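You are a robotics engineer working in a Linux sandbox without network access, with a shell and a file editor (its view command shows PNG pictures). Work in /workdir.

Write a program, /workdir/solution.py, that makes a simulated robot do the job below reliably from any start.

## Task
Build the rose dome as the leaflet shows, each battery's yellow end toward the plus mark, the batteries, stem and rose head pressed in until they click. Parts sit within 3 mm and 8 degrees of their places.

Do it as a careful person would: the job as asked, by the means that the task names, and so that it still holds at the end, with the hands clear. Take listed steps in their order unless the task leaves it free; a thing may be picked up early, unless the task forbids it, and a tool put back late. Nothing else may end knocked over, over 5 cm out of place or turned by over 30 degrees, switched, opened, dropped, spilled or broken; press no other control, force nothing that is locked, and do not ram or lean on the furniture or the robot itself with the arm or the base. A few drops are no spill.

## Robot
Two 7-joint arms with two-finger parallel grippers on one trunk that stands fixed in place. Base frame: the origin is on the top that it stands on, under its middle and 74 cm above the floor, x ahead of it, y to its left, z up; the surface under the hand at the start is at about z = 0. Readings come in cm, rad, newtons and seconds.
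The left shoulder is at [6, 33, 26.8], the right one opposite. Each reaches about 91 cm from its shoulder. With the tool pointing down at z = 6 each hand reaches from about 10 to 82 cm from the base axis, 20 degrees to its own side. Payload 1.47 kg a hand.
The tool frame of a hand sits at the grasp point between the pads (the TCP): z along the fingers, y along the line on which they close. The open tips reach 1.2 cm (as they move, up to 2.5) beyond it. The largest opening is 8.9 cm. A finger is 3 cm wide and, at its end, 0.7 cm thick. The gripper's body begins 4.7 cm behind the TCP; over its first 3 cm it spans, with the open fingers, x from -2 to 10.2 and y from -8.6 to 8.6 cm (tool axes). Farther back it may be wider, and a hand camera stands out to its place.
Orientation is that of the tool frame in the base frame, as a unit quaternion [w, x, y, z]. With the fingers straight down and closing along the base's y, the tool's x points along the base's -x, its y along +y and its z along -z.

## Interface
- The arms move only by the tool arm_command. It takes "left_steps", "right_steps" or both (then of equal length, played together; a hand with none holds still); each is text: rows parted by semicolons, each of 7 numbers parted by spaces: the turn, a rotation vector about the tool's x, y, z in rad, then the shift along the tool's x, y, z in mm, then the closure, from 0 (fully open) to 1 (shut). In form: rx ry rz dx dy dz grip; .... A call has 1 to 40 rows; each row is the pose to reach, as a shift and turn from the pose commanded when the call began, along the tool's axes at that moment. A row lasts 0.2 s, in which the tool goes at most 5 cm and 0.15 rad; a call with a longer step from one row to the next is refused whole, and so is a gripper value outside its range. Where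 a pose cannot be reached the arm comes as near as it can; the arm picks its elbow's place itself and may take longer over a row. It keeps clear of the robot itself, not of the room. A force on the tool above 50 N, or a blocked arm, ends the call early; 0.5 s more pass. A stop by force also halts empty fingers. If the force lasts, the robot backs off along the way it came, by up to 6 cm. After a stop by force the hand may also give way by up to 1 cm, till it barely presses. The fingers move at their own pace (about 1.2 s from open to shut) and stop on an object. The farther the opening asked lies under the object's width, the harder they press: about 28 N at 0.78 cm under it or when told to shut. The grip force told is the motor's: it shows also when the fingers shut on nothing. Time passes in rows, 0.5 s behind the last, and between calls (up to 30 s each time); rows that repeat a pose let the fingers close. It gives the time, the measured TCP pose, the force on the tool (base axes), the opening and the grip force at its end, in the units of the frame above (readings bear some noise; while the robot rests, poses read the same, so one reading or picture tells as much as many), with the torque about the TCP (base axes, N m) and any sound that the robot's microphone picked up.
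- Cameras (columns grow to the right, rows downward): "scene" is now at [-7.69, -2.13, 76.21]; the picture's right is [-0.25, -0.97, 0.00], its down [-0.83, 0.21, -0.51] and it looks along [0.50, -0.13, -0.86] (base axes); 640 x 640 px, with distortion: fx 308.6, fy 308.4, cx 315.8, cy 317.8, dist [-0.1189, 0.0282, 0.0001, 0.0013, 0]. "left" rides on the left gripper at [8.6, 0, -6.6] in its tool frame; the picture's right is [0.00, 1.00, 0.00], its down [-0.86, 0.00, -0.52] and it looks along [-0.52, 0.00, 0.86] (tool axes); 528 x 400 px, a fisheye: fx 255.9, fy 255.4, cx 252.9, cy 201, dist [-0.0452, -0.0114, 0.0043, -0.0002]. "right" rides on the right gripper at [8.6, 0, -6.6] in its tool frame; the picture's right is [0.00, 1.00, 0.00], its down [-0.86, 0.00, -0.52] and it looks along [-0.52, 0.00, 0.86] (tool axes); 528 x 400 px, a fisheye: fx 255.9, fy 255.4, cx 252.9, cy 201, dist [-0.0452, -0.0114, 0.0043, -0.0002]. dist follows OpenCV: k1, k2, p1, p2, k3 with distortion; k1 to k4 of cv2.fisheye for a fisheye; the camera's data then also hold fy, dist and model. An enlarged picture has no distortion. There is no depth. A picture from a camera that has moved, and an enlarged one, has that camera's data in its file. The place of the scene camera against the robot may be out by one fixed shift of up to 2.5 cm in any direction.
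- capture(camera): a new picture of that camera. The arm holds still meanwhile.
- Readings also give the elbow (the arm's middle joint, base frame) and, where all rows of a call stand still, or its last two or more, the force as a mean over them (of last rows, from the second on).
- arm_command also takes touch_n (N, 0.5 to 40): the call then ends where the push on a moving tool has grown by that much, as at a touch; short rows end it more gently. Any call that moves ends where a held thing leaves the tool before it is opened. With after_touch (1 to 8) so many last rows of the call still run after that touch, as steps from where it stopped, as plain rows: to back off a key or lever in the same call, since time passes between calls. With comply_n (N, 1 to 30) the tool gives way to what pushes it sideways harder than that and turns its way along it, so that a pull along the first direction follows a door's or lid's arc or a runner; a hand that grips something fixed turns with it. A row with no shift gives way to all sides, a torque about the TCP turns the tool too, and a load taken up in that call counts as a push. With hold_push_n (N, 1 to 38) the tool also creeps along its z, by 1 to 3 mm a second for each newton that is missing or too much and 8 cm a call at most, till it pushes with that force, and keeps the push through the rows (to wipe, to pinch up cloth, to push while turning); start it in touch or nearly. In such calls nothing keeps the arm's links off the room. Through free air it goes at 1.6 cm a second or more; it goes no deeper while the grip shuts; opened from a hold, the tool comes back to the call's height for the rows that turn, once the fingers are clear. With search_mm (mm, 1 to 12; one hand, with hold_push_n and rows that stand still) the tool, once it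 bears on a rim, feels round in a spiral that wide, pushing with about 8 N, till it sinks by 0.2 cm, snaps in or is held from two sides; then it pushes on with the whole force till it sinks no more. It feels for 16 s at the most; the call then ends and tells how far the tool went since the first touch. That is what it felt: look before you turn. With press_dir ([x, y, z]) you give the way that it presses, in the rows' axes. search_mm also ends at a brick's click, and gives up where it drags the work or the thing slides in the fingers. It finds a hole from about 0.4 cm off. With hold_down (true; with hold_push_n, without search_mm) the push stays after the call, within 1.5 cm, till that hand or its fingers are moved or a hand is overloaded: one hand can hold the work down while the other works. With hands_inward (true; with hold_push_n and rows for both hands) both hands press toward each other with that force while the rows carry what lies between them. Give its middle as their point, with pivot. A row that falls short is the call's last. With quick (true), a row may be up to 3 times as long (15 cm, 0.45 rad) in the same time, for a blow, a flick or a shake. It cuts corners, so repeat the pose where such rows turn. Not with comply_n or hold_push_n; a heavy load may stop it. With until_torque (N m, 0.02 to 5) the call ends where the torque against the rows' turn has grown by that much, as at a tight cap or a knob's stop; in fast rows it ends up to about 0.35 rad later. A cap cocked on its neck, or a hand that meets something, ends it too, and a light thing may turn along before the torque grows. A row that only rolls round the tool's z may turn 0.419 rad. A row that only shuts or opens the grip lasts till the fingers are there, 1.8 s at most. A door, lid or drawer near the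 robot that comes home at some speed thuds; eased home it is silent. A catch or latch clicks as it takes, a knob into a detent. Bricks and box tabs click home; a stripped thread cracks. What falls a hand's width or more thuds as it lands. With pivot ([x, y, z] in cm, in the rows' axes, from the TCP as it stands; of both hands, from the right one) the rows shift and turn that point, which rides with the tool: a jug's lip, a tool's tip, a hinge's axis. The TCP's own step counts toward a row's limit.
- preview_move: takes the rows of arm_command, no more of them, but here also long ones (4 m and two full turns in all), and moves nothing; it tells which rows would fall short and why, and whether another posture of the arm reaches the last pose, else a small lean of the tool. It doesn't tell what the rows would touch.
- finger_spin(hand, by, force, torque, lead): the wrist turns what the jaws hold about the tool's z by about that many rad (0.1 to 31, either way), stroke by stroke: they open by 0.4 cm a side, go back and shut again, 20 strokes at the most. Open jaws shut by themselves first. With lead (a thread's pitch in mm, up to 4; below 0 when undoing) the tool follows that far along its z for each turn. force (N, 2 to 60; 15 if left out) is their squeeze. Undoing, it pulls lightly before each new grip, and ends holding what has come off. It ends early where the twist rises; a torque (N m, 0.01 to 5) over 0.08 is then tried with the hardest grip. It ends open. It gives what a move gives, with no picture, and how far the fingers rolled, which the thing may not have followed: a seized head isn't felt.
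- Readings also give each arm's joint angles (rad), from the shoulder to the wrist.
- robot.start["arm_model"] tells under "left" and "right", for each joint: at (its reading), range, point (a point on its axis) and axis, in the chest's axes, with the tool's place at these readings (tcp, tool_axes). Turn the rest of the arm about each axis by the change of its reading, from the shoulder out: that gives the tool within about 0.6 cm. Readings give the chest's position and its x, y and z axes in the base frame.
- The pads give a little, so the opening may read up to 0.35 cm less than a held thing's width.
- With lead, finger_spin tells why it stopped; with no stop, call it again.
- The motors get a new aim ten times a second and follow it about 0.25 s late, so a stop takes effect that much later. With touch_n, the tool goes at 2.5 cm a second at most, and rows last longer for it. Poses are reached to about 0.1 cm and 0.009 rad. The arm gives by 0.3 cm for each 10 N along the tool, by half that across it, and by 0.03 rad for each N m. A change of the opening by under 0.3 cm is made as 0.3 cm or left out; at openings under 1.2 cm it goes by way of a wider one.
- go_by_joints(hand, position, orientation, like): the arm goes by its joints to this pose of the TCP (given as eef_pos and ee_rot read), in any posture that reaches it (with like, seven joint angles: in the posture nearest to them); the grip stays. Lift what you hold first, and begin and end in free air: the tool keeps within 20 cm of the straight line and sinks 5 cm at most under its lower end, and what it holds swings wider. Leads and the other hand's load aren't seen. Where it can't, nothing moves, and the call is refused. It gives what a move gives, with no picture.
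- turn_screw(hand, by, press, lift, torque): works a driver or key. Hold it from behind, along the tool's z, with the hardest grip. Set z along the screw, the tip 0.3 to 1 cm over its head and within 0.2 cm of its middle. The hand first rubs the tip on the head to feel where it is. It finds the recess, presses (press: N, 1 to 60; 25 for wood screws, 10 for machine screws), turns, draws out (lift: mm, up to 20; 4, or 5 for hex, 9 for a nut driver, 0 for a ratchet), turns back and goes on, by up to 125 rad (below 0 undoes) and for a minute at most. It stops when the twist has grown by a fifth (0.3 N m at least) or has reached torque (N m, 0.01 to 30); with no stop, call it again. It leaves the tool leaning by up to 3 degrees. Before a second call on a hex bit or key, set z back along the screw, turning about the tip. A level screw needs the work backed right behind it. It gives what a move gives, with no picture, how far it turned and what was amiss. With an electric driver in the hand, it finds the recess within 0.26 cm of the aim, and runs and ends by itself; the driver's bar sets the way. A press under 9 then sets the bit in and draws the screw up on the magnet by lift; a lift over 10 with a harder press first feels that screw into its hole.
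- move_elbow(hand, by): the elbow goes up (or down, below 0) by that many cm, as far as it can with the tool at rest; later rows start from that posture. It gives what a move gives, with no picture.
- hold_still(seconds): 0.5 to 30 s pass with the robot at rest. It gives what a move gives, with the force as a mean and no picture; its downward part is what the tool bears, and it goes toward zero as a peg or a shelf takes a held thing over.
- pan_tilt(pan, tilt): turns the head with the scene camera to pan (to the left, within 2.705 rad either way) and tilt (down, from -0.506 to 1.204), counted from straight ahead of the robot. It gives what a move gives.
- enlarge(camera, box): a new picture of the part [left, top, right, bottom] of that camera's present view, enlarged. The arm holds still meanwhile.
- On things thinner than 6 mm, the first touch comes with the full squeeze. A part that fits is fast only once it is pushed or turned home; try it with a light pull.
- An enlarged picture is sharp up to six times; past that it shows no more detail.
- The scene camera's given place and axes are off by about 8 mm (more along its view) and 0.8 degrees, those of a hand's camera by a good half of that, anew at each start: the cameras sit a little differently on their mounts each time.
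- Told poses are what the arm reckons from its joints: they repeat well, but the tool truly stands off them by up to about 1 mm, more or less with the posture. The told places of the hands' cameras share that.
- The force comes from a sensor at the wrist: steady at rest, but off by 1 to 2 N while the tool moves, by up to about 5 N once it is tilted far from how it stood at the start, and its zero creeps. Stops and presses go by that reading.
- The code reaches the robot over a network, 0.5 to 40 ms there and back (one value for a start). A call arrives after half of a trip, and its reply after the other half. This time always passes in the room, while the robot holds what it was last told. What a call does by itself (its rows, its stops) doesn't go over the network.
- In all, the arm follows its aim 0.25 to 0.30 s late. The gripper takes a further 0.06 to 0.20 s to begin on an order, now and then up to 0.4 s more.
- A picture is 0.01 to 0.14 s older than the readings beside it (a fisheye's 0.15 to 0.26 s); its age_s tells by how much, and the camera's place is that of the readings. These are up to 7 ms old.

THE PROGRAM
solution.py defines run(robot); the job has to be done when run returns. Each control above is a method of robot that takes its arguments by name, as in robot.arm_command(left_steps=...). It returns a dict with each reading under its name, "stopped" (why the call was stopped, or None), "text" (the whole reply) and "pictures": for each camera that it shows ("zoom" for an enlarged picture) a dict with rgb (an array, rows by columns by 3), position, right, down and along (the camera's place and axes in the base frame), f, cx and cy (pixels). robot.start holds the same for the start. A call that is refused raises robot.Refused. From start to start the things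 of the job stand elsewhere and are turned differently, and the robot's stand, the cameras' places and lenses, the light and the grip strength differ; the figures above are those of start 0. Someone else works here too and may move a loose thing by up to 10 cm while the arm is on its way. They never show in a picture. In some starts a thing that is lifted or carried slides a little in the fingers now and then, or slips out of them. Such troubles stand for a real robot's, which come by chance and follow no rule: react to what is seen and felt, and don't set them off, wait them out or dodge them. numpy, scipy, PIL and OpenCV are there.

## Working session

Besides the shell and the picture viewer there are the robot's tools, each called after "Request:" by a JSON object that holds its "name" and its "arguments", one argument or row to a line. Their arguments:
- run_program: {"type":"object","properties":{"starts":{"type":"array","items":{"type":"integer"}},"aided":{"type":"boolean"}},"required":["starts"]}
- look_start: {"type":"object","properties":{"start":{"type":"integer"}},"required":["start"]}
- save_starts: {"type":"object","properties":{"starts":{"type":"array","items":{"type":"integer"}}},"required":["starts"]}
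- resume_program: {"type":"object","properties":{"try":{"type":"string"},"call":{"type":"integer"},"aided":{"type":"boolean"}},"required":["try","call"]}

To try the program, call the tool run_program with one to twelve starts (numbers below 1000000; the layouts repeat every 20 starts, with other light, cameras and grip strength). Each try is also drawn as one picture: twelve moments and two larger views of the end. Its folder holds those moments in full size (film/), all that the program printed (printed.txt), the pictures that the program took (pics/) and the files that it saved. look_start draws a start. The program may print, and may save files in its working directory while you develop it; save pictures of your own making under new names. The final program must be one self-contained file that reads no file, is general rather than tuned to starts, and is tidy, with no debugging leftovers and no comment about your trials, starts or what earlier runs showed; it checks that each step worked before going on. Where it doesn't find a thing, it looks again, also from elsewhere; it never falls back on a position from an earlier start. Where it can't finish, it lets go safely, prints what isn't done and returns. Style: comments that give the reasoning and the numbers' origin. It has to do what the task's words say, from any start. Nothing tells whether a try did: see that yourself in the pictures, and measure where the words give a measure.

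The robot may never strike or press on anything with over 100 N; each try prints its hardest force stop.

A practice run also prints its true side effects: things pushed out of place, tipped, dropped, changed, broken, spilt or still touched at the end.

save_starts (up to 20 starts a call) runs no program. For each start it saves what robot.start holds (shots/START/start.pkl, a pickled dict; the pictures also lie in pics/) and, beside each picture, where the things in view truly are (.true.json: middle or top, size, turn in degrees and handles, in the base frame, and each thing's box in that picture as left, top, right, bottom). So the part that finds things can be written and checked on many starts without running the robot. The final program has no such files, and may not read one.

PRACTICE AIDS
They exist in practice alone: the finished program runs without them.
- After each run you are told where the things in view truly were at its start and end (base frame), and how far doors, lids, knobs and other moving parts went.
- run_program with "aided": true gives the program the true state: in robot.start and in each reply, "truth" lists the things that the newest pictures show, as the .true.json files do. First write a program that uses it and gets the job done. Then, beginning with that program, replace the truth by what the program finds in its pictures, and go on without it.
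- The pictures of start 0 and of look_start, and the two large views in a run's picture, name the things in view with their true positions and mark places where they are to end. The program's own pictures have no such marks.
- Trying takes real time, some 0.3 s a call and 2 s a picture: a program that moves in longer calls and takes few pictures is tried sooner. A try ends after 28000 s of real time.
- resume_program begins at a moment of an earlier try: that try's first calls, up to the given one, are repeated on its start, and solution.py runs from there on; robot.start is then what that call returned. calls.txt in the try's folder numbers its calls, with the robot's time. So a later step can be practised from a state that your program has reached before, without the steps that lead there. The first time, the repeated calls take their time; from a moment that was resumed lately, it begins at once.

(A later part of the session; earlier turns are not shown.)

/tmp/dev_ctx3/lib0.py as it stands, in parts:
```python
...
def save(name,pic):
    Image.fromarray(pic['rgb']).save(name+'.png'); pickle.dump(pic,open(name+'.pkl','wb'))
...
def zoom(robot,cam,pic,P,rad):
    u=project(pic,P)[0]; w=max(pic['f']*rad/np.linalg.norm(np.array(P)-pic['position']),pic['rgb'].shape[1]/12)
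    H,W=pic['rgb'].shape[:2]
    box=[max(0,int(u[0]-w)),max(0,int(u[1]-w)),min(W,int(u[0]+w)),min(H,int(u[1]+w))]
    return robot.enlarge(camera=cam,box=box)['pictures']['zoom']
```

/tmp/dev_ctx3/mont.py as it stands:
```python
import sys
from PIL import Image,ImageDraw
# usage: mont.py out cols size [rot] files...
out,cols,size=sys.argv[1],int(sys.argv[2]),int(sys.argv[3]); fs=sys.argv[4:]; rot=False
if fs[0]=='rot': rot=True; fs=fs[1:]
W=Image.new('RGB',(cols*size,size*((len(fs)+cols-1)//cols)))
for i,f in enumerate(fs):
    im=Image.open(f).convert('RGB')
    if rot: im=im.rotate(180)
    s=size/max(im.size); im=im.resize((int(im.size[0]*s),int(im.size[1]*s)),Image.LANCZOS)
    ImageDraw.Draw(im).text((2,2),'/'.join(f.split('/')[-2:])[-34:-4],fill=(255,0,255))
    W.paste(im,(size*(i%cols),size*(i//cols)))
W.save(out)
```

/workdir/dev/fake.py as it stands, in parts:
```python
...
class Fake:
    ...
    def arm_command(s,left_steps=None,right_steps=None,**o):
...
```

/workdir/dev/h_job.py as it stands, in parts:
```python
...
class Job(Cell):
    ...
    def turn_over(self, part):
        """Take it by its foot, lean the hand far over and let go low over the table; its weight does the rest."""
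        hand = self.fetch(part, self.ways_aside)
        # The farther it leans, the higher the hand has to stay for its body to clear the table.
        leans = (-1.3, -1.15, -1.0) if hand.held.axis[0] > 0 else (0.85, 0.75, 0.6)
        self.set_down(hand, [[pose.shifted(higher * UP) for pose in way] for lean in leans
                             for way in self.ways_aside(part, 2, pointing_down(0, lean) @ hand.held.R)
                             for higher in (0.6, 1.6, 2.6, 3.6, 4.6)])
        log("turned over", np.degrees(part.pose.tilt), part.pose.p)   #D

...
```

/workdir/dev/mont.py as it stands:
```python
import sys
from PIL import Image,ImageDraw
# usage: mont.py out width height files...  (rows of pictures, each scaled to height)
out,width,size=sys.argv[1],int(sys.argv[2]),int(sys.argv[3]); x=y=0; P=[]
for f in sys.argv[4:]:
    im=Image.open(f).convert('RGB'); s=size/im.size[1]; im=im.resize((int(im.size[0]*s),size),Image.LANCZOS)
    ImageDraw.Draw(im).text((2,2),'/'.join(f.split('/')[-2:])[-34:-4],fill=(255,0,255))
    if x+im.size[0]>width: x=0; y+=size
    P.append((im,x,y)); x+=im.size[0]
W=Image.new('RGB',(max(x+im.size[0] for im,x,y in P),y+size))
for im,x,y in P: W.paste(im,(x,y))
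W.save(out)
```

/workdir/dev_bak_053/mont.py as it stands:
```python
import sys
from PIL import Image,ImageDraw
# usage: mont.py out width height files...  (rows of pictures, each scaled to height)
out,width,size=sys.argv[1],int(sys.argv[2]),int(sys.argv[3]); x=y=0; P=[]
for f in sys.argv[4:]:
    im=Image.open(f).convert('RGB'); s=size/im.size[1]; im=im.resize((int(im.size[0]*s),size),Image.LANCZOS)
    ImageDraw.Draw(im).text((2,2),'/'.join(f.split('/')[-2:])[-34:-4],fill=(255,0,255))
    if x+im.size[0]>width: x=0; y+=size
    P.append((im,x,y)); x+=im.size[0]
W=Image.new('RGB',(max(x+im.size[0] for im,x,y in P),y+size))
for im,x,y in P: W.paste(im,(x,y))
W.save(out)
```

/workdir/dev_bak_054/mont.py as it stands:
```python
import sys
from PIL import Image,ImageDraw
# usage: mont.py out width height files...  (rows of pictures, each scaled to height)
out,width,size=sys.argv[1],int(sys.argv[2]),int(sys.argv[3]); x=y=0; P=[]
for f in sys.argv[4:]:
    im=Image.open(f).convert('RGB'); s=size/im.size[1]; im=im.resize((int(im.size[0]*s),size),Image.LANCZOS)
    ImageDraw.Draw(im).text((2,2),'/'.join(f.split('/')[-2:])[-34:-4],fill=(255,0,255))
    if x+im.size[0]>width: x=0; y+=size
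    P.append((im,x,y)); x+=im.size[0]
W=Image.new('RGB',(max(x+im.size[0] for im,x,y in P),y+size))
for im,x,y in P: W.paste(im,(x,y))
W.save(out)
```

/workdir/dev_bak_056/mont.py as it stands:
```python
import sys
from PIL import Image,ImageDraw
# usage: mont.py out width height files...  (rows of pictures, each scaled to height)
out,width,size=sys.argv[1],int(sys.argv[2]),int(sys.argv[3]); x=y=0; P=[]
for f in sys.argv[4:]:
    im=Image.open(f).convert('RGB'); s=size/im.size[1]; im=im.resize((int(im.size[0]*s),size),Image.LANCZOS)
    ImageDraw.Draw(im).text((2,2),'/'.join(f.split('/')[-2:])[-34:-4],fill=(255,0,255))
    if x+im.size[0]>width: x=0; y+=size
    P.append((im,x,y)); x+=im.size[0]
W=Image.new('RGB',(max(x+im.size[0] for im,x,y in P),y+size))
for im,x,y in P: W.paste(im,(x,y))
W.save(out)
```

Request:
{"name": "run_program", "arguments": {
  "starts": [1502,1503,1504,1506,1507,1508],
  "aided": true
}}

```text
start 1502: the program ran to its end; ended at 1117 s after 692 calls; force stops 0; side effects: none; picture: runs/058_start1502/film.png
truly, at the start (base frame, cm): marble dome base middle [21.7, -1.4, 3.2], turned -96.0 degrees; moss cover middle [43.9, -6.1, 2.0], turned -87.0 degrees; light ring middle [33.5, 43.6, 0.6], turned 63.0 degrees; large leaf pair middle [42.5, 49.9, 1.9], turned 100.0 degrees; small leaf trio middle [43.1, 22.0, 0.9], turned 31.0 degrees; sepal star middle [49.8, 10.3, 0.6], turned 96.0 degrees; clear dome middle [47.6, -32.9, 10.4], turned 147.0 degrees; satin bow middle [23.0, -30.8, 1.4], turned -106.0 degrees; battery middle [37.2, 9.9, 0.7], turned 60.0 degrees; battery middle [25.0, 47.5, 0.7], turned -79.0 degrees; rose stem middle [50.2, 48.3, 5.1], turned -90.0 degrees; silk rose head middle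 [31.2, 27.7, 3.6], turned -73.0 degrees; peg board middle [46.2, 39.8, 1.4], turned -90.0 degrees; battery rest middle [29.2, 27.2, 0.6], turned -104.0 degrees; leaflet middle [65.9, 1.1, 13.3], turned -86.0 degrees
truly, at the end (base frame, cm): marble dome base middle [21.7, -1.4, 3.2], turned -96.0 degrees; moss cover middle [43.9, -6.1, 2.0], turned -87.0 degrees; light ring middle [33.5, 43.6, 0.6], turned 63.0 degrees; large leaf pair middle [42.5, 49.9, 1.9], turned 100.0 degrees; small leaf trio middle [43.1, 22.0, 0.9], turned 31.0 degrees; sepal star middle [49.8, 10.3, 0.6], turned 96.0 degrees; clear dome middle [47.6, -32.9, 10.4], turned 147.0 degrees; satin bow middle [40.3, -54.5, 0.8], turned -72.0 degrees; battery middle [37.2, 9.9, 0.7], turned 60.0 degrees; battery middle [25.0, 47.5, 0.7], turned -79.0 degrees; rose stem middle [50.2, 48.3, 5.1], turned -90.0 degrees; silk rose head middle [31.2, 27.7, 3.6], turned -73.0 degrees
Not built in: battery, battery, moss cover, light ring, stem, leaf pair, leaf trio, sepal star, rose head, dome, bow.

start 1503: the program ran to its end; ended at 1204 s after 703 calls; force stops 0; side effects: none; picture: runs/058_start1503/film.png
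truly, at the start (base frame, cm): marble dome base middle [42.8, 1.6, 3.2], turned 41.0 degrees; moss cover middle [11.3, -12.4, 2.0], turned 71.0 degrees; light ring middle [64.5, 31.7, 0.6], turned 3.0 degrees; large leaf pair middle [9.4, 13.4, 0.9], turned 48.0 degrees; small leaf trio middle [33.8, 56.5, 0.9], turned 41.0 degrees; sepal star middle [45.1, 18.6, 0.6], turned -162.0 degrees; clear dome middle [45.4, -23.5, 10.4], turned 5.0 degrees; satin bow middle [30.3, -19.8, 1.4], turned 59.0 degrees; battery middle [22.0, -8.4, 0.7], turned 127.0 degrees; battery middle [28.2, -7.0, 0.7], turned 64.0 degrees; rose stem middle [47.8, 44.0, 5.1], turned -90.0 degrees; silk rose head middle [31.9, 17.7, 2.2], turned 167.0 degrees; battery rest middle [26.5, 21.2, 0.6], turned -95.0 degrees; leaflet middle [68.2, -4.4, 13.3], turned -90.0 degrees; peg board middle [43.8, 35.5, 1.4], turned -90.0 degrees
truly, at the end (base frame, cm): marble dome base middle [42.8, 1.6, 3.2], turned 41.0 degrees; moss cover middle [11.3, -12.4, 2.0], turned 71.0 degrees; light ring middle [64.5, 31.7, 0.6], turned 3.0 degrees; large leaf pair middle [9.4, 13.4, 0.9], turned 48.0 degrees; small leaf trio middle [33.8, 56.5, 0.9], turned 41.0 degrees; sepal star middle [45.1, 18.6, 0.6], turned -162.0 degrees; clear dome middle [45.4, -23.5, 10.4], turned 5.0 degrees; satin bow middle [43.2, -46.1, 1.4], turned 144.0 degrees; battery middle [22.0, -8.4, 0.7], turned 127.0 degrees; battery middle [28.2, -7.0, 0.7], turned 64.0 degrees; rose stem middle [47.8, 44.0, 5.1], turned -90.0 degrees; silk rose head middle [31.9, 17.7, 2.2], turned 167.0 degrees
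Not built in: battery, battery, moss cover, light ring, stem, leaf pair, leaf trio, sepal star, rose head, dome, bow.

start 1504: the program ran to its end; ended at 492 s after 301 calls; force stops 0; side effects: none; picture: runs/058_start1504/film.png
truly, at the start (base frame, cm): marble dome base middle [21.8, -12.1, 3.2], turned -96.0 degrees; moss cover middle [3.2, -21.6, 2.0], turned 0.0 degrees; light ring middle [37.7, -26.6, 0.6], turned -11.0 degrees; large leaf pair middle [42.6, 7.6, 0.9], turned -29.0 degrees; small leaf trio middle [34.0, 45.1, 0.9], turned 104.0 degrees; sepal star middle [37.7, -5.4, 0.6], turned -139.0 degrees; clear dome middle [41.9, -43.3, 10.4], turned 177.0 degrees; satin bow middle [15.9, -51.1, 1.4], turned -52.0 degrees; battery middle [26.3, 1.4, 0.7], turned -19.0 degrees; battery middle [35.3, -12.3, 0.7], turned -81.0 degrees; rose stem middle [42.8, 34.0, 5.1], turned -90.0 degrees; silk rose head middle [49.2, 33.5, 2.0], turned -153.0 degrees; leaflet middle [62.0, -17.4, 13.3], turned -93.0 degrees; floral foam block middle [68.0, -55.8, 5.5], turned -99.0 degrees; battery rest middle [23.3, 9.5, 0.6], turned -90.0 degrees; peg board middle [38.8, 25.5, 1.4], turned -90.0 degrees
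truly, at the end (base frame, cm): marble dome base middle [21.8, -12.1, 3.2], turned -96.0 degrees; moss cover middle [3.2, -21.6, 2.0], turned 0.0 degrees; light ring middle [37.7, -26.6, 0.6], turned -11.0 degrees; large leaf pair middle [42.6, 7.6, 0.9], turned -29.0 degrees; small leaf trio middle [34.0, 45.1, 0.9], turned 104.0 degrees; sepal star middle [37.7, -5.4, 0.6], turned -139.0 degrees; clear dome middle [42.0, -43.3, 10.4], turned 177.0 degrees; satin bow middle [33.6, -41.6, 1.4], turned 106.0 degrees; battery middle [26.3, 1.4, 0.7], turned -19.0 degrees; battery middle [35.3, -12.3, 0.7], turned -81.0 degrees; rose stem middle [42.8, 34.0, 5.1], turned -90.0 degrees; silk rose head middle [49.2, 33.5, 2.0], turned -153.0 degrees
Not built in: battery, battery, moss cover, light ring, stem, leaf pair, leaf trio, sepal star, rose head, dome, bow.

start 1506: the program ran to its end; ended at 331 s after 230 calls; force stops 0; side effects: none; picture: runs/058_start1506/film.png
truly, at the start (base frame, cm): marble dome base middle [28.5, -10.0, 3.2], turned -94.0 degrees; moss cover middle [7.9, -17.4, 2.0], turned -66.0 degrees; light ring middle [14.2, 2.8, 0.6], turned -29.0 degrees; large leaf pair middle [42.9, 0.2, 0.9], turned 157.0 degrees; small leaf trio middle [44.1, 12.5, 0.9], turned 7.0 degrees; sepal star middle [61.0, 29.1, 0.6], turned -108.0 degrees; clear dome middle [32.3, -35.0, 10.4], turned 86.0 degrees; satin bow middle [20.6, -50.3, 1.4], turned 95.0 degrees; battery middle [18.6, 18.3, 0.7], turned 172.0 degrees; battery middle [31.1, 7.8, 0.7], turned 121.0 degrees; rose stem middle [42.7, 34.3, 5.1], turned -91.0 degrees; silk rose head middle [18.0, 23.3, 2.0], turned -108.0 degrees; leaflet middle [60.4,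 -12.5, 13.3], turned -90.0 degrees; battery rest middle [23.3, 9.5, 0.6], turned -90.0 degrees; peg board middle [38.6, 25.9, 1.4], turned -91.0 degrees; floral foam block middle [68.0, -55.8, 5.5], turned -99.0 degrees
truly, at the end (base frame, cm): marble dome base middle [28.5, -10.0, 3.2], turned -94.0 degrees; moss cover middle [7.9, -17.4, 2.0], turned -66.0 degrees; light ring middle [14.2, 2.8, 0.6], turned -29.0 degrees; large leaf pair middle [42.9, 0.2, 0.9], turned 157.0 degrees; small leaf trio middle [44.1, 12.5, 0.9], turned 7.0 degrees; sepal star middle [61.0, 29.1, 0.6], turned -108.0 degrees; clear dome middle [32.3, -35.0, 10.4], turned 86.0 degrees; satin bow middle [20.6, -50.2, 1.4], turned 82.0 degrees; battery middle [18.6, 18.3, 0.7], turned 172.0 degrees; battery middle [31.1, 7.8, 0.7], turned 121.0 degrees; rose stem middle [42.7, 34.3, 5.1], turned -91.0 degrees; silk rose head middle [18.0, 23.3, 2.0], turned -108.0 degrees
Not built in: battery, battery, moss cover, light ring, stem, leaf pair, leaf trio, sepal star, rose head, dome, bow.

start 1507: the program ran to its end; ended at 312 s after 218 calls; force stops 0; side effects: none; picture: runs/058_start1507/film.png
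truly, at the start (base frame, cm): marble dome base middle [35.3, -5.9, 3.2], turned -105.0 degrees; moss cover middle [24.0, -24.3, 2.0], turned 170.0 degrees; light ring middle [49.3, -14.1, 0.6], turned -114.0 degrees; large leaf pair middle [37.8, 35.4, 1.9], turned 38.0 degrees; small leaf trio middle [19.1, 0.2, 1.7], turned 66.0 degrees; sepal star middle [32.6, 11.4, 0.6], turned 79.0 degrees; clear dome middle [46.1, -28.0, 10.4], turned -1.0 degrees; satin bow middle [29.9, -40.0, 1.4], turned -153.0 degrees; battery middle [35.4, -21.6, 0.7], turned -40.0 degrees; battery middle [61.9, 25.4, 0.7], turned 120.0 degrees; rose stem middle [47.8, 34.0, 5.1], turned -90.0 degrees; silk rose head middle [23.4, 20.9, 2.0], turned -109.0 degrees; peg board middle [43.8, 25.5, 1.4], turned -90.0 degrees; leaflet middle [66.3, -3.3, 13.3], turned -87.0 degrees; battery rest middle [16.1, -0.3, 0.6], turned -87.0 degrees
truly, at the end (base frame, cm): marble dome base middle [35.3, -5.9, 3.2], turned -105.0 degrees; moss cover middle [24.0, -24.3, 2.0], turned 170.0 degrees; light ring middle [49.3, -14.1, 0.6], turned -114.0 degrees; large leaf pair middle [37.8, 35.4, 1.9], turned 38.0 degrees; small leaf trio middle [19.1, 0.2, 1.7], turned 66.0 degrees; sepal star middle [32.6, 11.4, 0.6], turned 79.0 degrees; clear dome middle [46.1, -28.0, 10.4], turned -1.0 degrees; satin bow middle [29.9, -40.3, 1.4], turned -157.0 degrees; battery middle [35.4, -21.6, 0.7], turned -40.0 degrees; battery middle [61.9, 25.4, 0.7], turned 120.0 degrees; rose stem middle [47.8, 34.0, 5.1], turned -90.0 degrees; silk rose head middle [23.4, 20.9, 2.0], turned -109.0 degrees
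Not built in: battery, battery, moss cover, light ring, stem, leaf pair, leaf trio, sepal star, rose head, dome, bow.

start 1508: the program ran to its end; ended at 1105 s after 684 calls; force stops 0; side effects: none; picture: runs/058_start1508/film.png
truly, at the start (base frame, cm): marble dome base middle [37.1, 5.6, 3.2], turned 0.0 degrees; moss cover middle [15.7, -17.6, 2.0], turned 173.0 degrees; light ring middle [31.1, 31.8, 0.6], turned -12.0 degrees; large leaf pair middle [28.6, 39.5, 0.9], turned -180.0 degrees; small leaf trio middle [50.3, 33.0, 1.9], turned 12.0 degrees; sepal star middle [28.0, 19.5, 0.6], turned -150.0 degrees; clear dome middle [47.0, -32.9, 10.4], turned 84.0 degrees; satin bow middle [30.9, -27.7, 1.4], turned -34.0 degrees; battery middle [22.7, -2.4, 0.7], turned 111.0 degrees; battery middle [26.7, 25.3, 0.7], turned -167.0 degrees; rose stem middle [50.0, 43.4, 5.1], turned -95.0 degrees; silk rose head middle [8.7, 12.0, 2.0], turned 88.0 degrees; leaflet middle [58.4, 0.0, 13.3], turned -90.0 degrees; peg board middle [45.2, 35.4, 1.4], turned -95.0 degrees; battery rest middle [16.8, 9.5, 0.6], turned -60.0 degrees
truly, at the end (base frame, cm): marble dome base middle [37.1, 5.6, 3.2], turned 0.0 degrees; moss cover middle [15.7, -17.6, 2.0], turned 173.0 degrees; light ring middle [31.1, 31.8, 0.6], turned -12.0 degrees; large leaf pair middle [28.6, 39.5, 0.9], turned -180.0 degrees; small leaf trio middle [50.3, 33.0, 1.9], turned 12.0 degrees; sepal star middle [28.0, 19.5, 0.6], turned -150.0 degrees; clear dome middle [47.0, -32.9, 10.4], turned 84.0 degrees; satin bow middle [29.2, -46.6, 1.4], turned 142.0 degrees; battery middle [21.5, -2.9, 0.7], turned 112.0 degrees; battery middle [26.7, 25.3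, 0.7], turned -167.0 degrees; rose stem middle [50.0, 43.4, 5.1], turned -95.0 degrees; silk rose head middle [8.7, 12.0, 2.0], turned 88.0 degrees
Not built in: battery, battery, moss cover, light ring, stem, leaf pair, leaf trio, sepal star, rose head, dome, bow.
```

```bash
cd /workdir; for d in runs/058_start*; do echo "#### $d"; grep -E "^(TROUBLE|TRUE|STOP|SLIP|turned|tipped|dragged)" $d/log.txt | cut -c1-110 | sed 's/TRUE bow (\[.*\], /T/; s/turned over/over/' | tr '\n' '|' | cut -c1-2600; echo; done
```

```text
#### runs/058_start1502
T0)|T0)|T0)|TROUBLE none: RECOVERED bow|T0)|T144)|over 50.741528113666504 [ 29.98 -42.5    4.4 ]|T144)|over 51.191522571523436 [ 30.01 -45.01   4.41]|T144)|SLIP bow [ 36.89 -42.19   4.79] 1.79 0.0 stopped in row 4 (right hand): the held thing left the tool; the comm|TROUBLE Lost('the bow has slipped out of the fingers')|T144)|over 50.92186816803048 [ 30.02 -45.01   4.4 ]|T144)|SLIP bow [ 33.86 -48.22  17.2 ] 1.87 0.1 stopped (right hand): the held thing left the tool; the commanded pos|TROUBLE Lost('the bow has slipped out of the fingers')|T144)|over 50.727067982785 [ 35.04 -49.96   4.37]|T148)|STOP [ 39.82 -54.78   4.79] [ 39.91 -54.99   4.63] [-0.34  0.46 -0.13  1.98 -0.15  1.23 -0.55] [-0.33] stopped|TROUBLE Trouble('the fingers closed to 1.9 cm, and not on it')|

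#### runs/058_start1503
T0)|T0)|T144)|over 51.24607798209674 [ 39.96 -45.01   5.31]|T144)|STOP [ 48.08 -42.07   3.39] [ 49.66 -40.29   3.05] [ 0.36  0.92 -0.3   1.57 -0.42  1.63  2.61] [0.49] stopped |over 51.321435239962085 [ 44.94 -45.07   2.85]|T144)|over 50.992854278603744 [ 39.95 -44.97   2.59]|T144)|over 50.967777482709614 [ 44.96 -45.02   4.42]|T144)|over 51.15057588069363 [ 42.51 -45.     4.4 ]|T144)|over 51.03254687302502 [ 45.04 -44.96   4.38]|T144)|TROUBLE Trouble('it does not come to stand on its foot')|over 51.067745171820825 [ 24.96 -50.04   4.39]|T90)|tipped [ 26.05 -47.2    3.44] [ 0.05  0.03 -0.02]|T144)|TROUBLE Trouble('the fingers met something on their way down')|over 51.51084688468933 [ 42.56 -47.52   4.41]|T90)|tipped [ 38.42 -44.31   3.81] [-0.03  0.04 -0.03]|T0)|TROUBLE none: RECOVERED bow|

#### runs/058_start1504
TROUBLE Traceback (most recent call last):|T0)|T0)|TROUBLE no take|TROUBLE none: RECOVERED bow|TROUBLE no take|TROUBLE none: RECOVERED bow|TROUBLE no take|TROUBLE none: RECOVERED bow|TROUBLE no take|TROUBLE none: RECOVERED bow|

#### runs/058_start1506
TROUBLE s, postures = self.postures(ways, self.gap, **how)|TROUBLE s, postures = self.postures(ways, self.gap, **how)|TROUBLE s, postures = self.postures(ways, self.gap, **how)|TROUBLE s, postures = self.postures(ways, self.gap, **how)|TROUBLE s, postures = self.postures(ways, self.gap, **how)|

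#### runs/058_start1507
TROUBLE s, postures = self.postures(ways, self.gap, **how)|TROUBLE s, postures = self.postures(ways, self.gap, **how)|TROUBLE s, postures = self.postures(ways, self.gap, **how)|TROUBLE s, postures = self.postures(ways, self.gap, **how)|TROUBLE s, postures = self.postures(ways, self.gap, **how)|

#### runs/058_start1508
T144)|over 50.92369075117939 [ 30.01 -44.99   4.41]|T144)|SLIP bow [ 34.89 -42.59   8.56] 1.92 0.1 None|TROUBLE Lost('the bow has slipped out of the fingers')|T144)|over 51.099746836303474 [ 30.08 -44.99   5.4 ]|T144)|over 51.07050489360636 [ 30.09 -44.98   4.42]|T90)|tipped [ 34.69 -48.49   3.78] [-0.   -0.04  0.04]|T0)|TROUBLE none: RECOVERED bow|T0)|T0)|T0)|TROUBLE none: RECOVERED bow|T144)|over 51.01148878065488 [ 30.04 -45.07   2.62]|T144)|over 50.96086745052176 [ 29.97 -44.95   4.4 ]|T90)|tipped [ 33.72 -48.32   3.79] [-0.06 -0.02 -0.03]|T0)|TROUBLE none: RECOVERED bow|
```

```bash
cd /workdir && grep -m1 -A12 "TROUBLE s, post" runs/058_start1506/log.txt | cut -c1-160 | tail -12; grep -n -B3 -m1 "no take" runs/058_start1504/log.txt | cut -c1-200; echo; grep -n -B12 "over 50.99" runs/058_start1503/log.txt | cut -c1-200; ls runs/058_start1503/pics | tail -3; ls runs/058_start1503/pics | wc -l
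```

```text
                      ~~~~~~~~~~~~~^^^^^^^^^^^^^^^^^^^^^^^
  File "solution.py", line 363, in postures
    q, owner = np.vstack(seeds), np.repeat(np.arange(len(ways)), len(seeds[0]))
               ~~~~~~~~~^^^^^^^
    return _nx.concatenate(arrs, 0, dtype=dtype, casting=casting)
           ~~~~~~~~~~~~~~~^^^^^^^^^^^^^^^^^^^^^^^^^^^^^^^^^^^^^^^
ValueError: need at least one array to concatenate

refused right [ 22.23 -53.14  16.3 ] [ 20.66 -50.17   8.65] [-1.44 -1.03  0.59  2.94  0.6   1.03  0.85] [-1.79 -1.17  1.11  2.97  1.05  1.26  0.33]
lowered [-0.    0.11 -0.05] F [ 0.1 -0.6 -0.2] M [0.08, 0.01, 0.01] 2.21 3
===== bow 180.4
90-  [030_glance_bow cpu 179]
91-glance bow right [ 33.68 -41.58   0.  ] missing []
92-plan bow 0 []
93:TROUBLE no take

113-  [036_find cpu 172]
114-  rests [(-39, 2, 0.19), (-36, 176, 0.2), (81, 144, 0.53), (-53, 97, 0.12)]
115-  [037_rest_bow cpu 186]
116-size up bow [ 40.34 -45.3    2.53] tilt 144 score 0.53
117-TRUE bow ([41.2, -45.3, 1.4], 144)
118-plan bow 9 [(1.1, 'r', -1.1, 2.57), (7.3, 'r', 1.4, 2.28), (8.3, 'r', -0.8, 2.64)]
119-  [038_glance_dome cpu 187]
120-glance dome right [ 45.05 -23.45   0.  ] missing []
121-plan bow 9 [(1.2, 'r', -1.1, 2.57), (7.6, 'r', 1.4, 2.28), (8.4, 'r', -0.8, 2.64)]
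122-  [039_take_bow cpu 189]
123-gauge [ 40.34 -45.34   2.53] moved [ 0.01 -0.03 -0.01] yaw 77.3 tilt 143.6 score 0.46
124-closed 2.2 10.3 off [ 0.08  0.05 -0.  ] F [ 0.2 -0.2  0.6]
125:turned over 50.992854278603744 [ 39.95 -44.97   2.59]
741_right.png
747_scene.json
747_scene.png
362
```

```bash
cd /workdir/runs/058_start1503 && python3 - <<'EOF'
import glob,numpy as np
from PIL import Image
a=np.array(Image.open('v039_take_bow1.png').convert('RGB'))
for f in sorted(glob.glob('pics/*zoom.png')):
    b=np.array(Image.open(f).convert('RGB'))
    if a.shape==b.shape and np.abs(a.astype(int)-b).mean()<1: print(f)
EOF
sed -n '330,365p' calls.txt | tr '\n' ';'
```

```text
pics/416_zoom.png
330 548.9 s enlarge;331 550.0 s arm_command;332 551.0 s hold_still;333 551.0 s enlarge;334 551.8 s arm_command;335 553.5 s arm_command;336 557.5 s arm_command;337 559.2 s arm_command;338 561.2 s arm_command;339 564.1 s go_by_joints;340 566.5 s go_by_joints;341 570.7 s arm_command;342 571.8 s arm_command;343 573.6 s arm_command;344 575.2 s arm_command;345 577.1 s go_by_joints;346 578.5 s go_by_joints;347 579.5 s hold_still;348 579.5 s enlarge;349 582.3 s go_by_joints;350 583.3 s hold_still;351 583.3 s enlarge;352 585.0 s arm_command;353 589.0 s go_by_joints;354 590.0 s hold_still;355 590.0 s enlarge;356 591.5 s arm_command;357 592.5 s hold_still;358 592.5 s enlarge;359 595.4 s go_by_joints;360 596.4 s hold_still;361 596.4 s enlarge;362 598.5 s arm_command;363 599.5 s hold_still;364 599.6 s enlarge;365 613.6 s capture;
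```

```bash
cd /workdir && sed -n '416,434p' runs/058_start1503/calls.txt | tr '\n' ';'; cp solution.py /tmp/solution_dev.py; cat > solution.py <<'EOF'
from PIL import Image
import numpy as np
from scipy.spatial.transform import Rotation as Ro
def snap(robot, name):
    Image.fromarray(robot.capture(camera='right')['pictures']['right']['rgb']).save(name+'_r.png')
    r = robot.enlarge(camera='scene', box=[450,230,560,340])
    Image.fromarray(r['pictures']['zoom']['rgb']).save(name+'_s.png')
    print(name, [(t['centre'],t['tilt']) for t in r.get('truth',[]) if 'bow' in t['name']])
def run(robot):
    q=robot.start['right_ee_rot']; R=Ro.from_quat([*q[1:],q[0]]).as_matrix()
    print(robot.start['right_eef_pos'],R[:,2],robot.start['right_finger_gap'],robot.start['right_wrist_force'])
    snap(robot,'a')
    robot.arm_command(right_steps='0 0 0 0 0 0 0.57')
    snap(robot,'b')
    def mv(v,n): 
        d=10*R.T@np.array(v); robot.arm_command(right_steps=';'.join('0 0 0 %.2f %.2f %.2f 0.57'%tuple(d*k/n) for k in range(1,n+1)))
    mv([0,0,.25],1); snap(robot,'c')
    h=R[:,2]*[1,1,0]; h/=np.linalg.norm(h)
    mv(-1.2*h,3); snap(robot,'d')
    mv(-2.8*h,7); snap(robot,'e')
EOF
```

```text
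416 699.3 s hold_still;417 699.3 s enlarge;418 701.5 s arm_command;419 702.5 s hold_still;420 702.5 s enlarge;421 704.2 s arm_command;422 706.1 s arm_command;423 709.9 s arm_command;424 711.7 s arm_command;425 713.7 s arm_command;426 718.7 s go_by_joints;427 722.2 s arm_command;428 723.3 s arm_command;429 726.1 s arm_command;430 727.6 s arm_command;431 729.5 s go_by_joints;432 730.9 s go_by_joints;433 731.9 s hold_still;434 731.9 s enlarge;
```

Request:
{"name": "resume_program", "arguments": {
  "try": "058_start1503",
  "call": 427,
  "aided": true
}}

```text
start 1503: the program ran to its end; ended at 716 s after 14 calls; force stops 0; side effects: rose dome leaflet is still touched; picture: runs/059_start1503/film.png
truly, at the start (base frame, cm): marble dome base middle [42.8, 1.6, 3.2], turned 41.0 degrees; moss cover middle [11.3, -12.4, 2.0], turned 71.0 degrees; light ring middle [64.5, 31.7, 0.6], turned 3.0 degrees; large leaf pair middle [9.4, 13.4, 0.9], turned 48.0 degrees; small leaf trio middle [33.8, 56.5, 0.9], turned 41.0 degrees; sepal star middle [45.1, 18.6, 0.6], turned -162.0 degrees; clear dome middle [45.4, -23.5, 10.4], turned 5.0 degrees; satin bow middle [30.3, -19.8, 1.4], turned 59.0 degrees; battery middle [22.0, -8.4, 0.7], turned 127.0 degrees; battery middle [28.2, -7.0, 0.7], turned 64.0 degrees; rose stem middle [47.8, 44.0, 5.1], turned -90.0 degrees; silk rose head middle [31.9, 17.7, 2.2], turned 167.0 degrees; battery rest middle [26.5, 21.2, 0.6], turned -95.0 degrees; leaflet middle [68.2, -4.4, 13.3], turned -90.0 degrees; peg board middle [43.8, 35.5, 1.4], turned -90.0 degrees
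truly, at the end (base frame, cm): marble dome base middle [42.8, 1.6, 3.2], turned 41.0 degrees; moss cover middle [11.3, -12.4, 2.0], turned 71.0 degrees; light ring middle [64.5, 31.7, 0.6], turned 3.0 degrees; large leaf pair middle [9.4, 13.4, 0.9], turned 48.0 degrees; small leaf trio middle [33.8, 56.5, 0.9], turned 41.0 degrees; sepal star middle [45.1, 18.6, 0.6], turned -162.0 degrees; clear dome middle [45.4, -23.5, 10.4], turned 5.0 degrees; satin bow middle [33.8, -43.3, 1.4], turned 78.0 degrees; battery middle [22.0, -8.4, 0.7], turned 127.0 degrees; battery middle [28.2, -7.0, 0.7], turned 64.0 degrees; rose stem middle [47.8, 44.0, 5.1], turned -90.0 degrees; silk rose head middle [31.9, 17.7, 2.2], turned 167.0 degrees; floral foam block middle [73.0, -45.8, 5.5], turned -99.0 degrees; floral foam block middle [73.8, -55.0, 5.5], turned -86.0 degrees; leaflet middle [71.1, -1.4, 13.7], turned -90.0 degrees
[46.78, -43.25, 4.31] [-0.64442509 -0.64537602 -0.41012937] 1.96 [0.4, -0.5, 1.1]
a [([33.8, -43.3, 1.4], 144)]
b [([33.8, -43.3, 1.4], 144)]
c [([33.8, -43.3, 1.4], 144)]
d [([33.8, -43.3, 1.4], 144)]
e [([33.8, -43.3, 1.4], 144)]
```

```bash
cd /workdir && cp /tmp/solution_dev.py solution.py; grep -h "^STOP" runs/058_start150[23]/log.txt | cut -c1-420; grep -h "^things" runs/058_start1503/log.txt | cut -c1-100; cat runs/059_start1503/calls.txt | sed -n '415,430p' | tr '\n' ';'; python3 dev/mont.py /tmp/m.png 1400 460 runs/059_start1503/a_r.png runs/059_start1503/a_s.png $(ls runs/059_start1503/film/*.png runs/059_start1503/film/*.jpg 2>/dev/null | tail -1); grep -h "^STOP" runs/05[0-5]_*/log.txt | cut -c1-260 | head -30
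```

```text
STOP [ 39.82 -54.78   4.79] [ 39.91 -54.99   4.63] [-0.34  0.46 -0.13  1.98 -0.15  1.23 -0.55] [-0.33] stopped in row 1 (right hand): the held thing left the tool; the commanded pose is now the measured one
STOP [ 48.08 -42.07   3.39] [ 49.66 -40.29   3.05] [ 0.36  0.92 -0.3   1.57 -0.42  1.63  2.61] [0.49] stopped in row 7 (right hand): the arm was blocked (hand on something outside); the commanded pose is now the measured one
things [('leaflet', [57.9, -4.1, 0.0]), ('board', [43.5, 35.5, 0.0]), ('rest', [26.3, 21.4, 0.0]), (
415 689.1 s go_by_joints;416 690.1 s hold_still;417 690.1 s enlarge;418 691.5 s arm_command;419 692.5 s hold_still;420 692.5 s enlarge;421 693.4 s arm_command;422 695.4 s arm_command;423 699.1 s arm_command;424 700.2 s arm_command;425 702.2 s arm_command;426 705.9 s go_by_joints;427 709.5 s arm_command;428 709.5 s capture;429 709.6 s enlarge;430 711.0 s arm_command;STOP [21.54 -0.82  9.43] [21.59 -0.94 10.81] [ 1.03 -0.09  0.11  2.58  0.02  0.65 -0.14] [-1.45] stopped in row 3 (left hand): it sank and bears again, or is held from two sides; the commanded pose is now the measured one
STOP [21.72 -1.4  10.3 ] [21.72 -1.57 15.93] [ 1.14  0.17  0.1   2.2  -0.2   1.16 -0.33] [-0.8] stopped in row 3 (left hand): it sank and bears again, or is held from two sides; the commanded pose is now the measured one
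STOP [ 22.02 -11.81   8.66] [ 22.16 -11.57  10.23] [ 0.95 -0.03  0.01  2.51 -0.04  1.16 -0.09] [-1.64] stopped in row 3 (right hand): it sank and bears again, or is held from two sides; the commanded pose is now the measured one
STOP [36.07 -4.99 16.91] [35.86 -5.33 17.85] [ 0.89  0.63 -0.1   1.44 -0.07  1.97 -0.13] [-0.74] stopped in row 3 (right hand): it sank and bears again, or is held from two sides; the commanded pose is now the measured one
STOP [36.2   5.73  9.58] [36.41  5.54 10.95] [ 0.62 -0.02  0.12  2.51 -0.02  0.6   0.37] [-1.39] stopped in row 3 (left hand): it sank and bears again, or is held from two sides; the commanded pose is now the measured one
STOP [37.01  5.34 10.52] [37.2   5.3  16.19] [0.54 0.26 0.07 2.08 0.23 1.17 0.46] [-0.76] stopped in row 3 (left hand): it sank and bears again, or is held from two sides; the commanded pose is now the measured one
STOP [33.32  2.68  7.62] [33.56  2.84  8.34] [ 0.9   0.16  0.02  2.34 -0.02  0.61  0.38] [-0.34] stopped in row 3 (right hand): it sank and bears again, or is held from two sides; the commanded pose is now the measured one
STOP [ 22.02 -11.66   8.22] [ 21.99 -11.63  10.18] [ 0.95 -0.04  0.01  2.53 -0.05  1.12 -0.06] [-1.56] stopped in row 3 (right hand): it sank and bears again, or is held from two sides; the commanded pose is now the measured one
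STOP [ 21.64 -11.11  11.51] [ 21.66 -10.98  15.33] [ 0.85 -0.11  0.11  2.49  0.    1.23  0.06] [-0.81] stopped in row 3 (right hand): it sank and bears again, or is held from two sides; the commanded pose is now the measured one
STOP [19.32 -5.88  9.4 ] [19.45 -6.09 10.53] [ 0.59  0.    0.64  2.48  0.03  0.61 -0.41] [-1.27] stopped in row 3 (left hand): it sank and bears again, or is held from two sides; the commanded pose is now the measured one
STOP [19.2  -6.84 10.5 ] [19.18 -6.69 16.14] [ 1.26 -0.13  0.02  2.55 -0.29  1.08 -0.47] [-0.88] stopped in row 3 (right hand): it sank and bears again, or is held from two sides; the commanded pose is now the measured one
STOP [19.16 -7.57 11.53] [19.25 -7.76 15.37] [0.79 0.16 0.42 2.19 0.06 0.99 0.56] [-0.85] stopped in row 3 (left hand): it sank and bears again, or is held from two sides; the commanded pose is now the measured one
STOP [ 23.36 -11.27  23.46] [ 23.59 -11.36  26.2 ] [ 1.21 -0.41  0.02  2.44 -0.39  1.48 -0.81] [-1.73] stopped in row 3 (right hand): it sank and bears again, or is held from two sides; the commanded pose is now the measured one
STOP [27.15 -2.02  9.48] [27.26 -2.05 10.83] [ 0.86  0.02  0.17  2.44 -0.01  0.68  0.49] [-1.54] stopped in row 3 (left hand): it sank and bears again, or is held from two sides; the commanded pose is now the measured one
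STOP [32.41 12.93  5.86] [32.38 12.78  6.4 ] [ 0.52 -0.18  0.15  2.86 -0.32  0.31 -0.6 ] [-0.64] stopped in row 3 (left hand): it sank and bears again, or is held from two sides; the commanded pose is now the measured one
STOP [35.16 13.48  9.48] [35.15 13.42 10.57] [ 0.55 -0.18  0.04  2.68  0.02  0.61 -0.21] [-1.43] stopped in row 3 (left hand): it sank and bears again, or is held from two sides; the commanded pose is now the measured one
STOP [36.39 12.15 11.55] [36.54 12.13 15.39] [0.39 0.14 0.09 2.2  0.21 1.22 0.41] [-0.86] stopped in row 3 (left hand): it sank and bears again, or is held from two sides; the commanded pose is now the measured one
STOP [21.88 -1.45  7.84] [21.91 -1.55  9.48] [ 1.1  -0.02  0.04  2.56  0.01  0.61 -0.13] [-1.68] stopped in row 3 (left hand): it sank and bears again, or is held from two sides; the commanded pose is now the measured one
STOP [21.86 -2.23 15.52] [21.74 -1.83 16.23] [ 1.14  0.12  0.11  2.1  -0.18  1.32 -0.3 ] [-0.48] stopped in row 3 (left hand): it sank and bears again, or is held from two sides; the commanded pose is now the measured one
STOP [21.83 -1.29 10.52] [21.88 -1.64 16.18] [ 1.13  0.16  0.1   2.2  -0.19  1.17 -0.29] [-0.65] stopped in row 3 (left hand): it sank and bears again, or is held from two sides; the commanded pose is now the measured one
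STOP [ 21.94 -11.71   8.36] [ 21.97 -11.63  10.18] [ 0.95 -0.07  0.02  2.56 -0.06  1.09 -0.05] [-1.59] stopped in row 3 (right hand): it sank and bears again, or is held from two sides; the commanded pose is now the measured one
STOP [32.65  5.8   5.8 ] [32.79  5.86  6.38] [ 0.93 -0.02 -0.14  2.71  0.35  0.3   0.64] [-0.83] stopped in row 3 (left hand): it sank and bears again, or is held from two sides; the commanded pose is now the measured one
STOP [38.63  3.88  9.16] [38.9   3.65 10.67] [0.33 0.64 0.09 1.88 1.02 1.44 0.61] [-0.84] stopped in row 3 (right hand): it sank and bears again, or is held from two sides; the commanded pose is now the measured one
STOP [40.88  0.08  9.22] [40.66 -0.09  9.28] [ 1.42  0.68 -0.2   1.94 -1.09  1.46  2.6 ] [-0.63] stopped in row 3 (left hand): it sank and bears again, or is held from two sides; the commanded pose is now the measured one
STOP [36.12 -4.5  13.32] [39.21 -2.91 14.01] [ 0.41  0.77  0.04  1.63  0.94  1.8  -2.4 ] [2.62] stopped in row 5 (left hand): the arm was blocked; the commanded pose is now the measured one
STOP [36.25  5.82  9.38] [36.27  5.84 10.73] [ 0.6  -0.01  0.13  2.49 -0.02  0.62  0.36] [-1.54] stopped in row 3 (left hand): it sank and bears again, or is held from two sides; the commanded pose is now the measured one
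STOP [23.    3.5   7.05] [22.92  3.39  1.76] [ 0.25  0.76  0.38  1.99  0.78  1.5  -1.17] [-26.6] stopped in row 8 (right hand): the arm was blocked; the commanded pose is now the measured one
STOP [25.31  5.25  9.41] [25.37  5.15 10.79] [ 0.85 -0.22  0.12  2.72  0.03  0.62  0.35] [-1.54] stopped in row 3 (left hand): it sank and bears again, or is held from two sides; the commanded pose is now the measured one
STOP [37.74 -7.53  6.21] [39.04 -7.57  5.76] [ 0.46  1.51  0.51  0.48  0.33  2.19 -2.29] [-1.7] stopped in row 9 (left hand): the arm was blocked (forearm on something outside); the commanded pose is now the measured one
STOP [38.6  -7.32  5.93] [41.66 -7.45  5.84] [ 0.14  1.12  0.41  1.24  0.21  2.   -2.6 ] [0.35] stopped in row 5 (right hand): the arm was blocked (hand on something outside); the commanded pose is now the measured one
```

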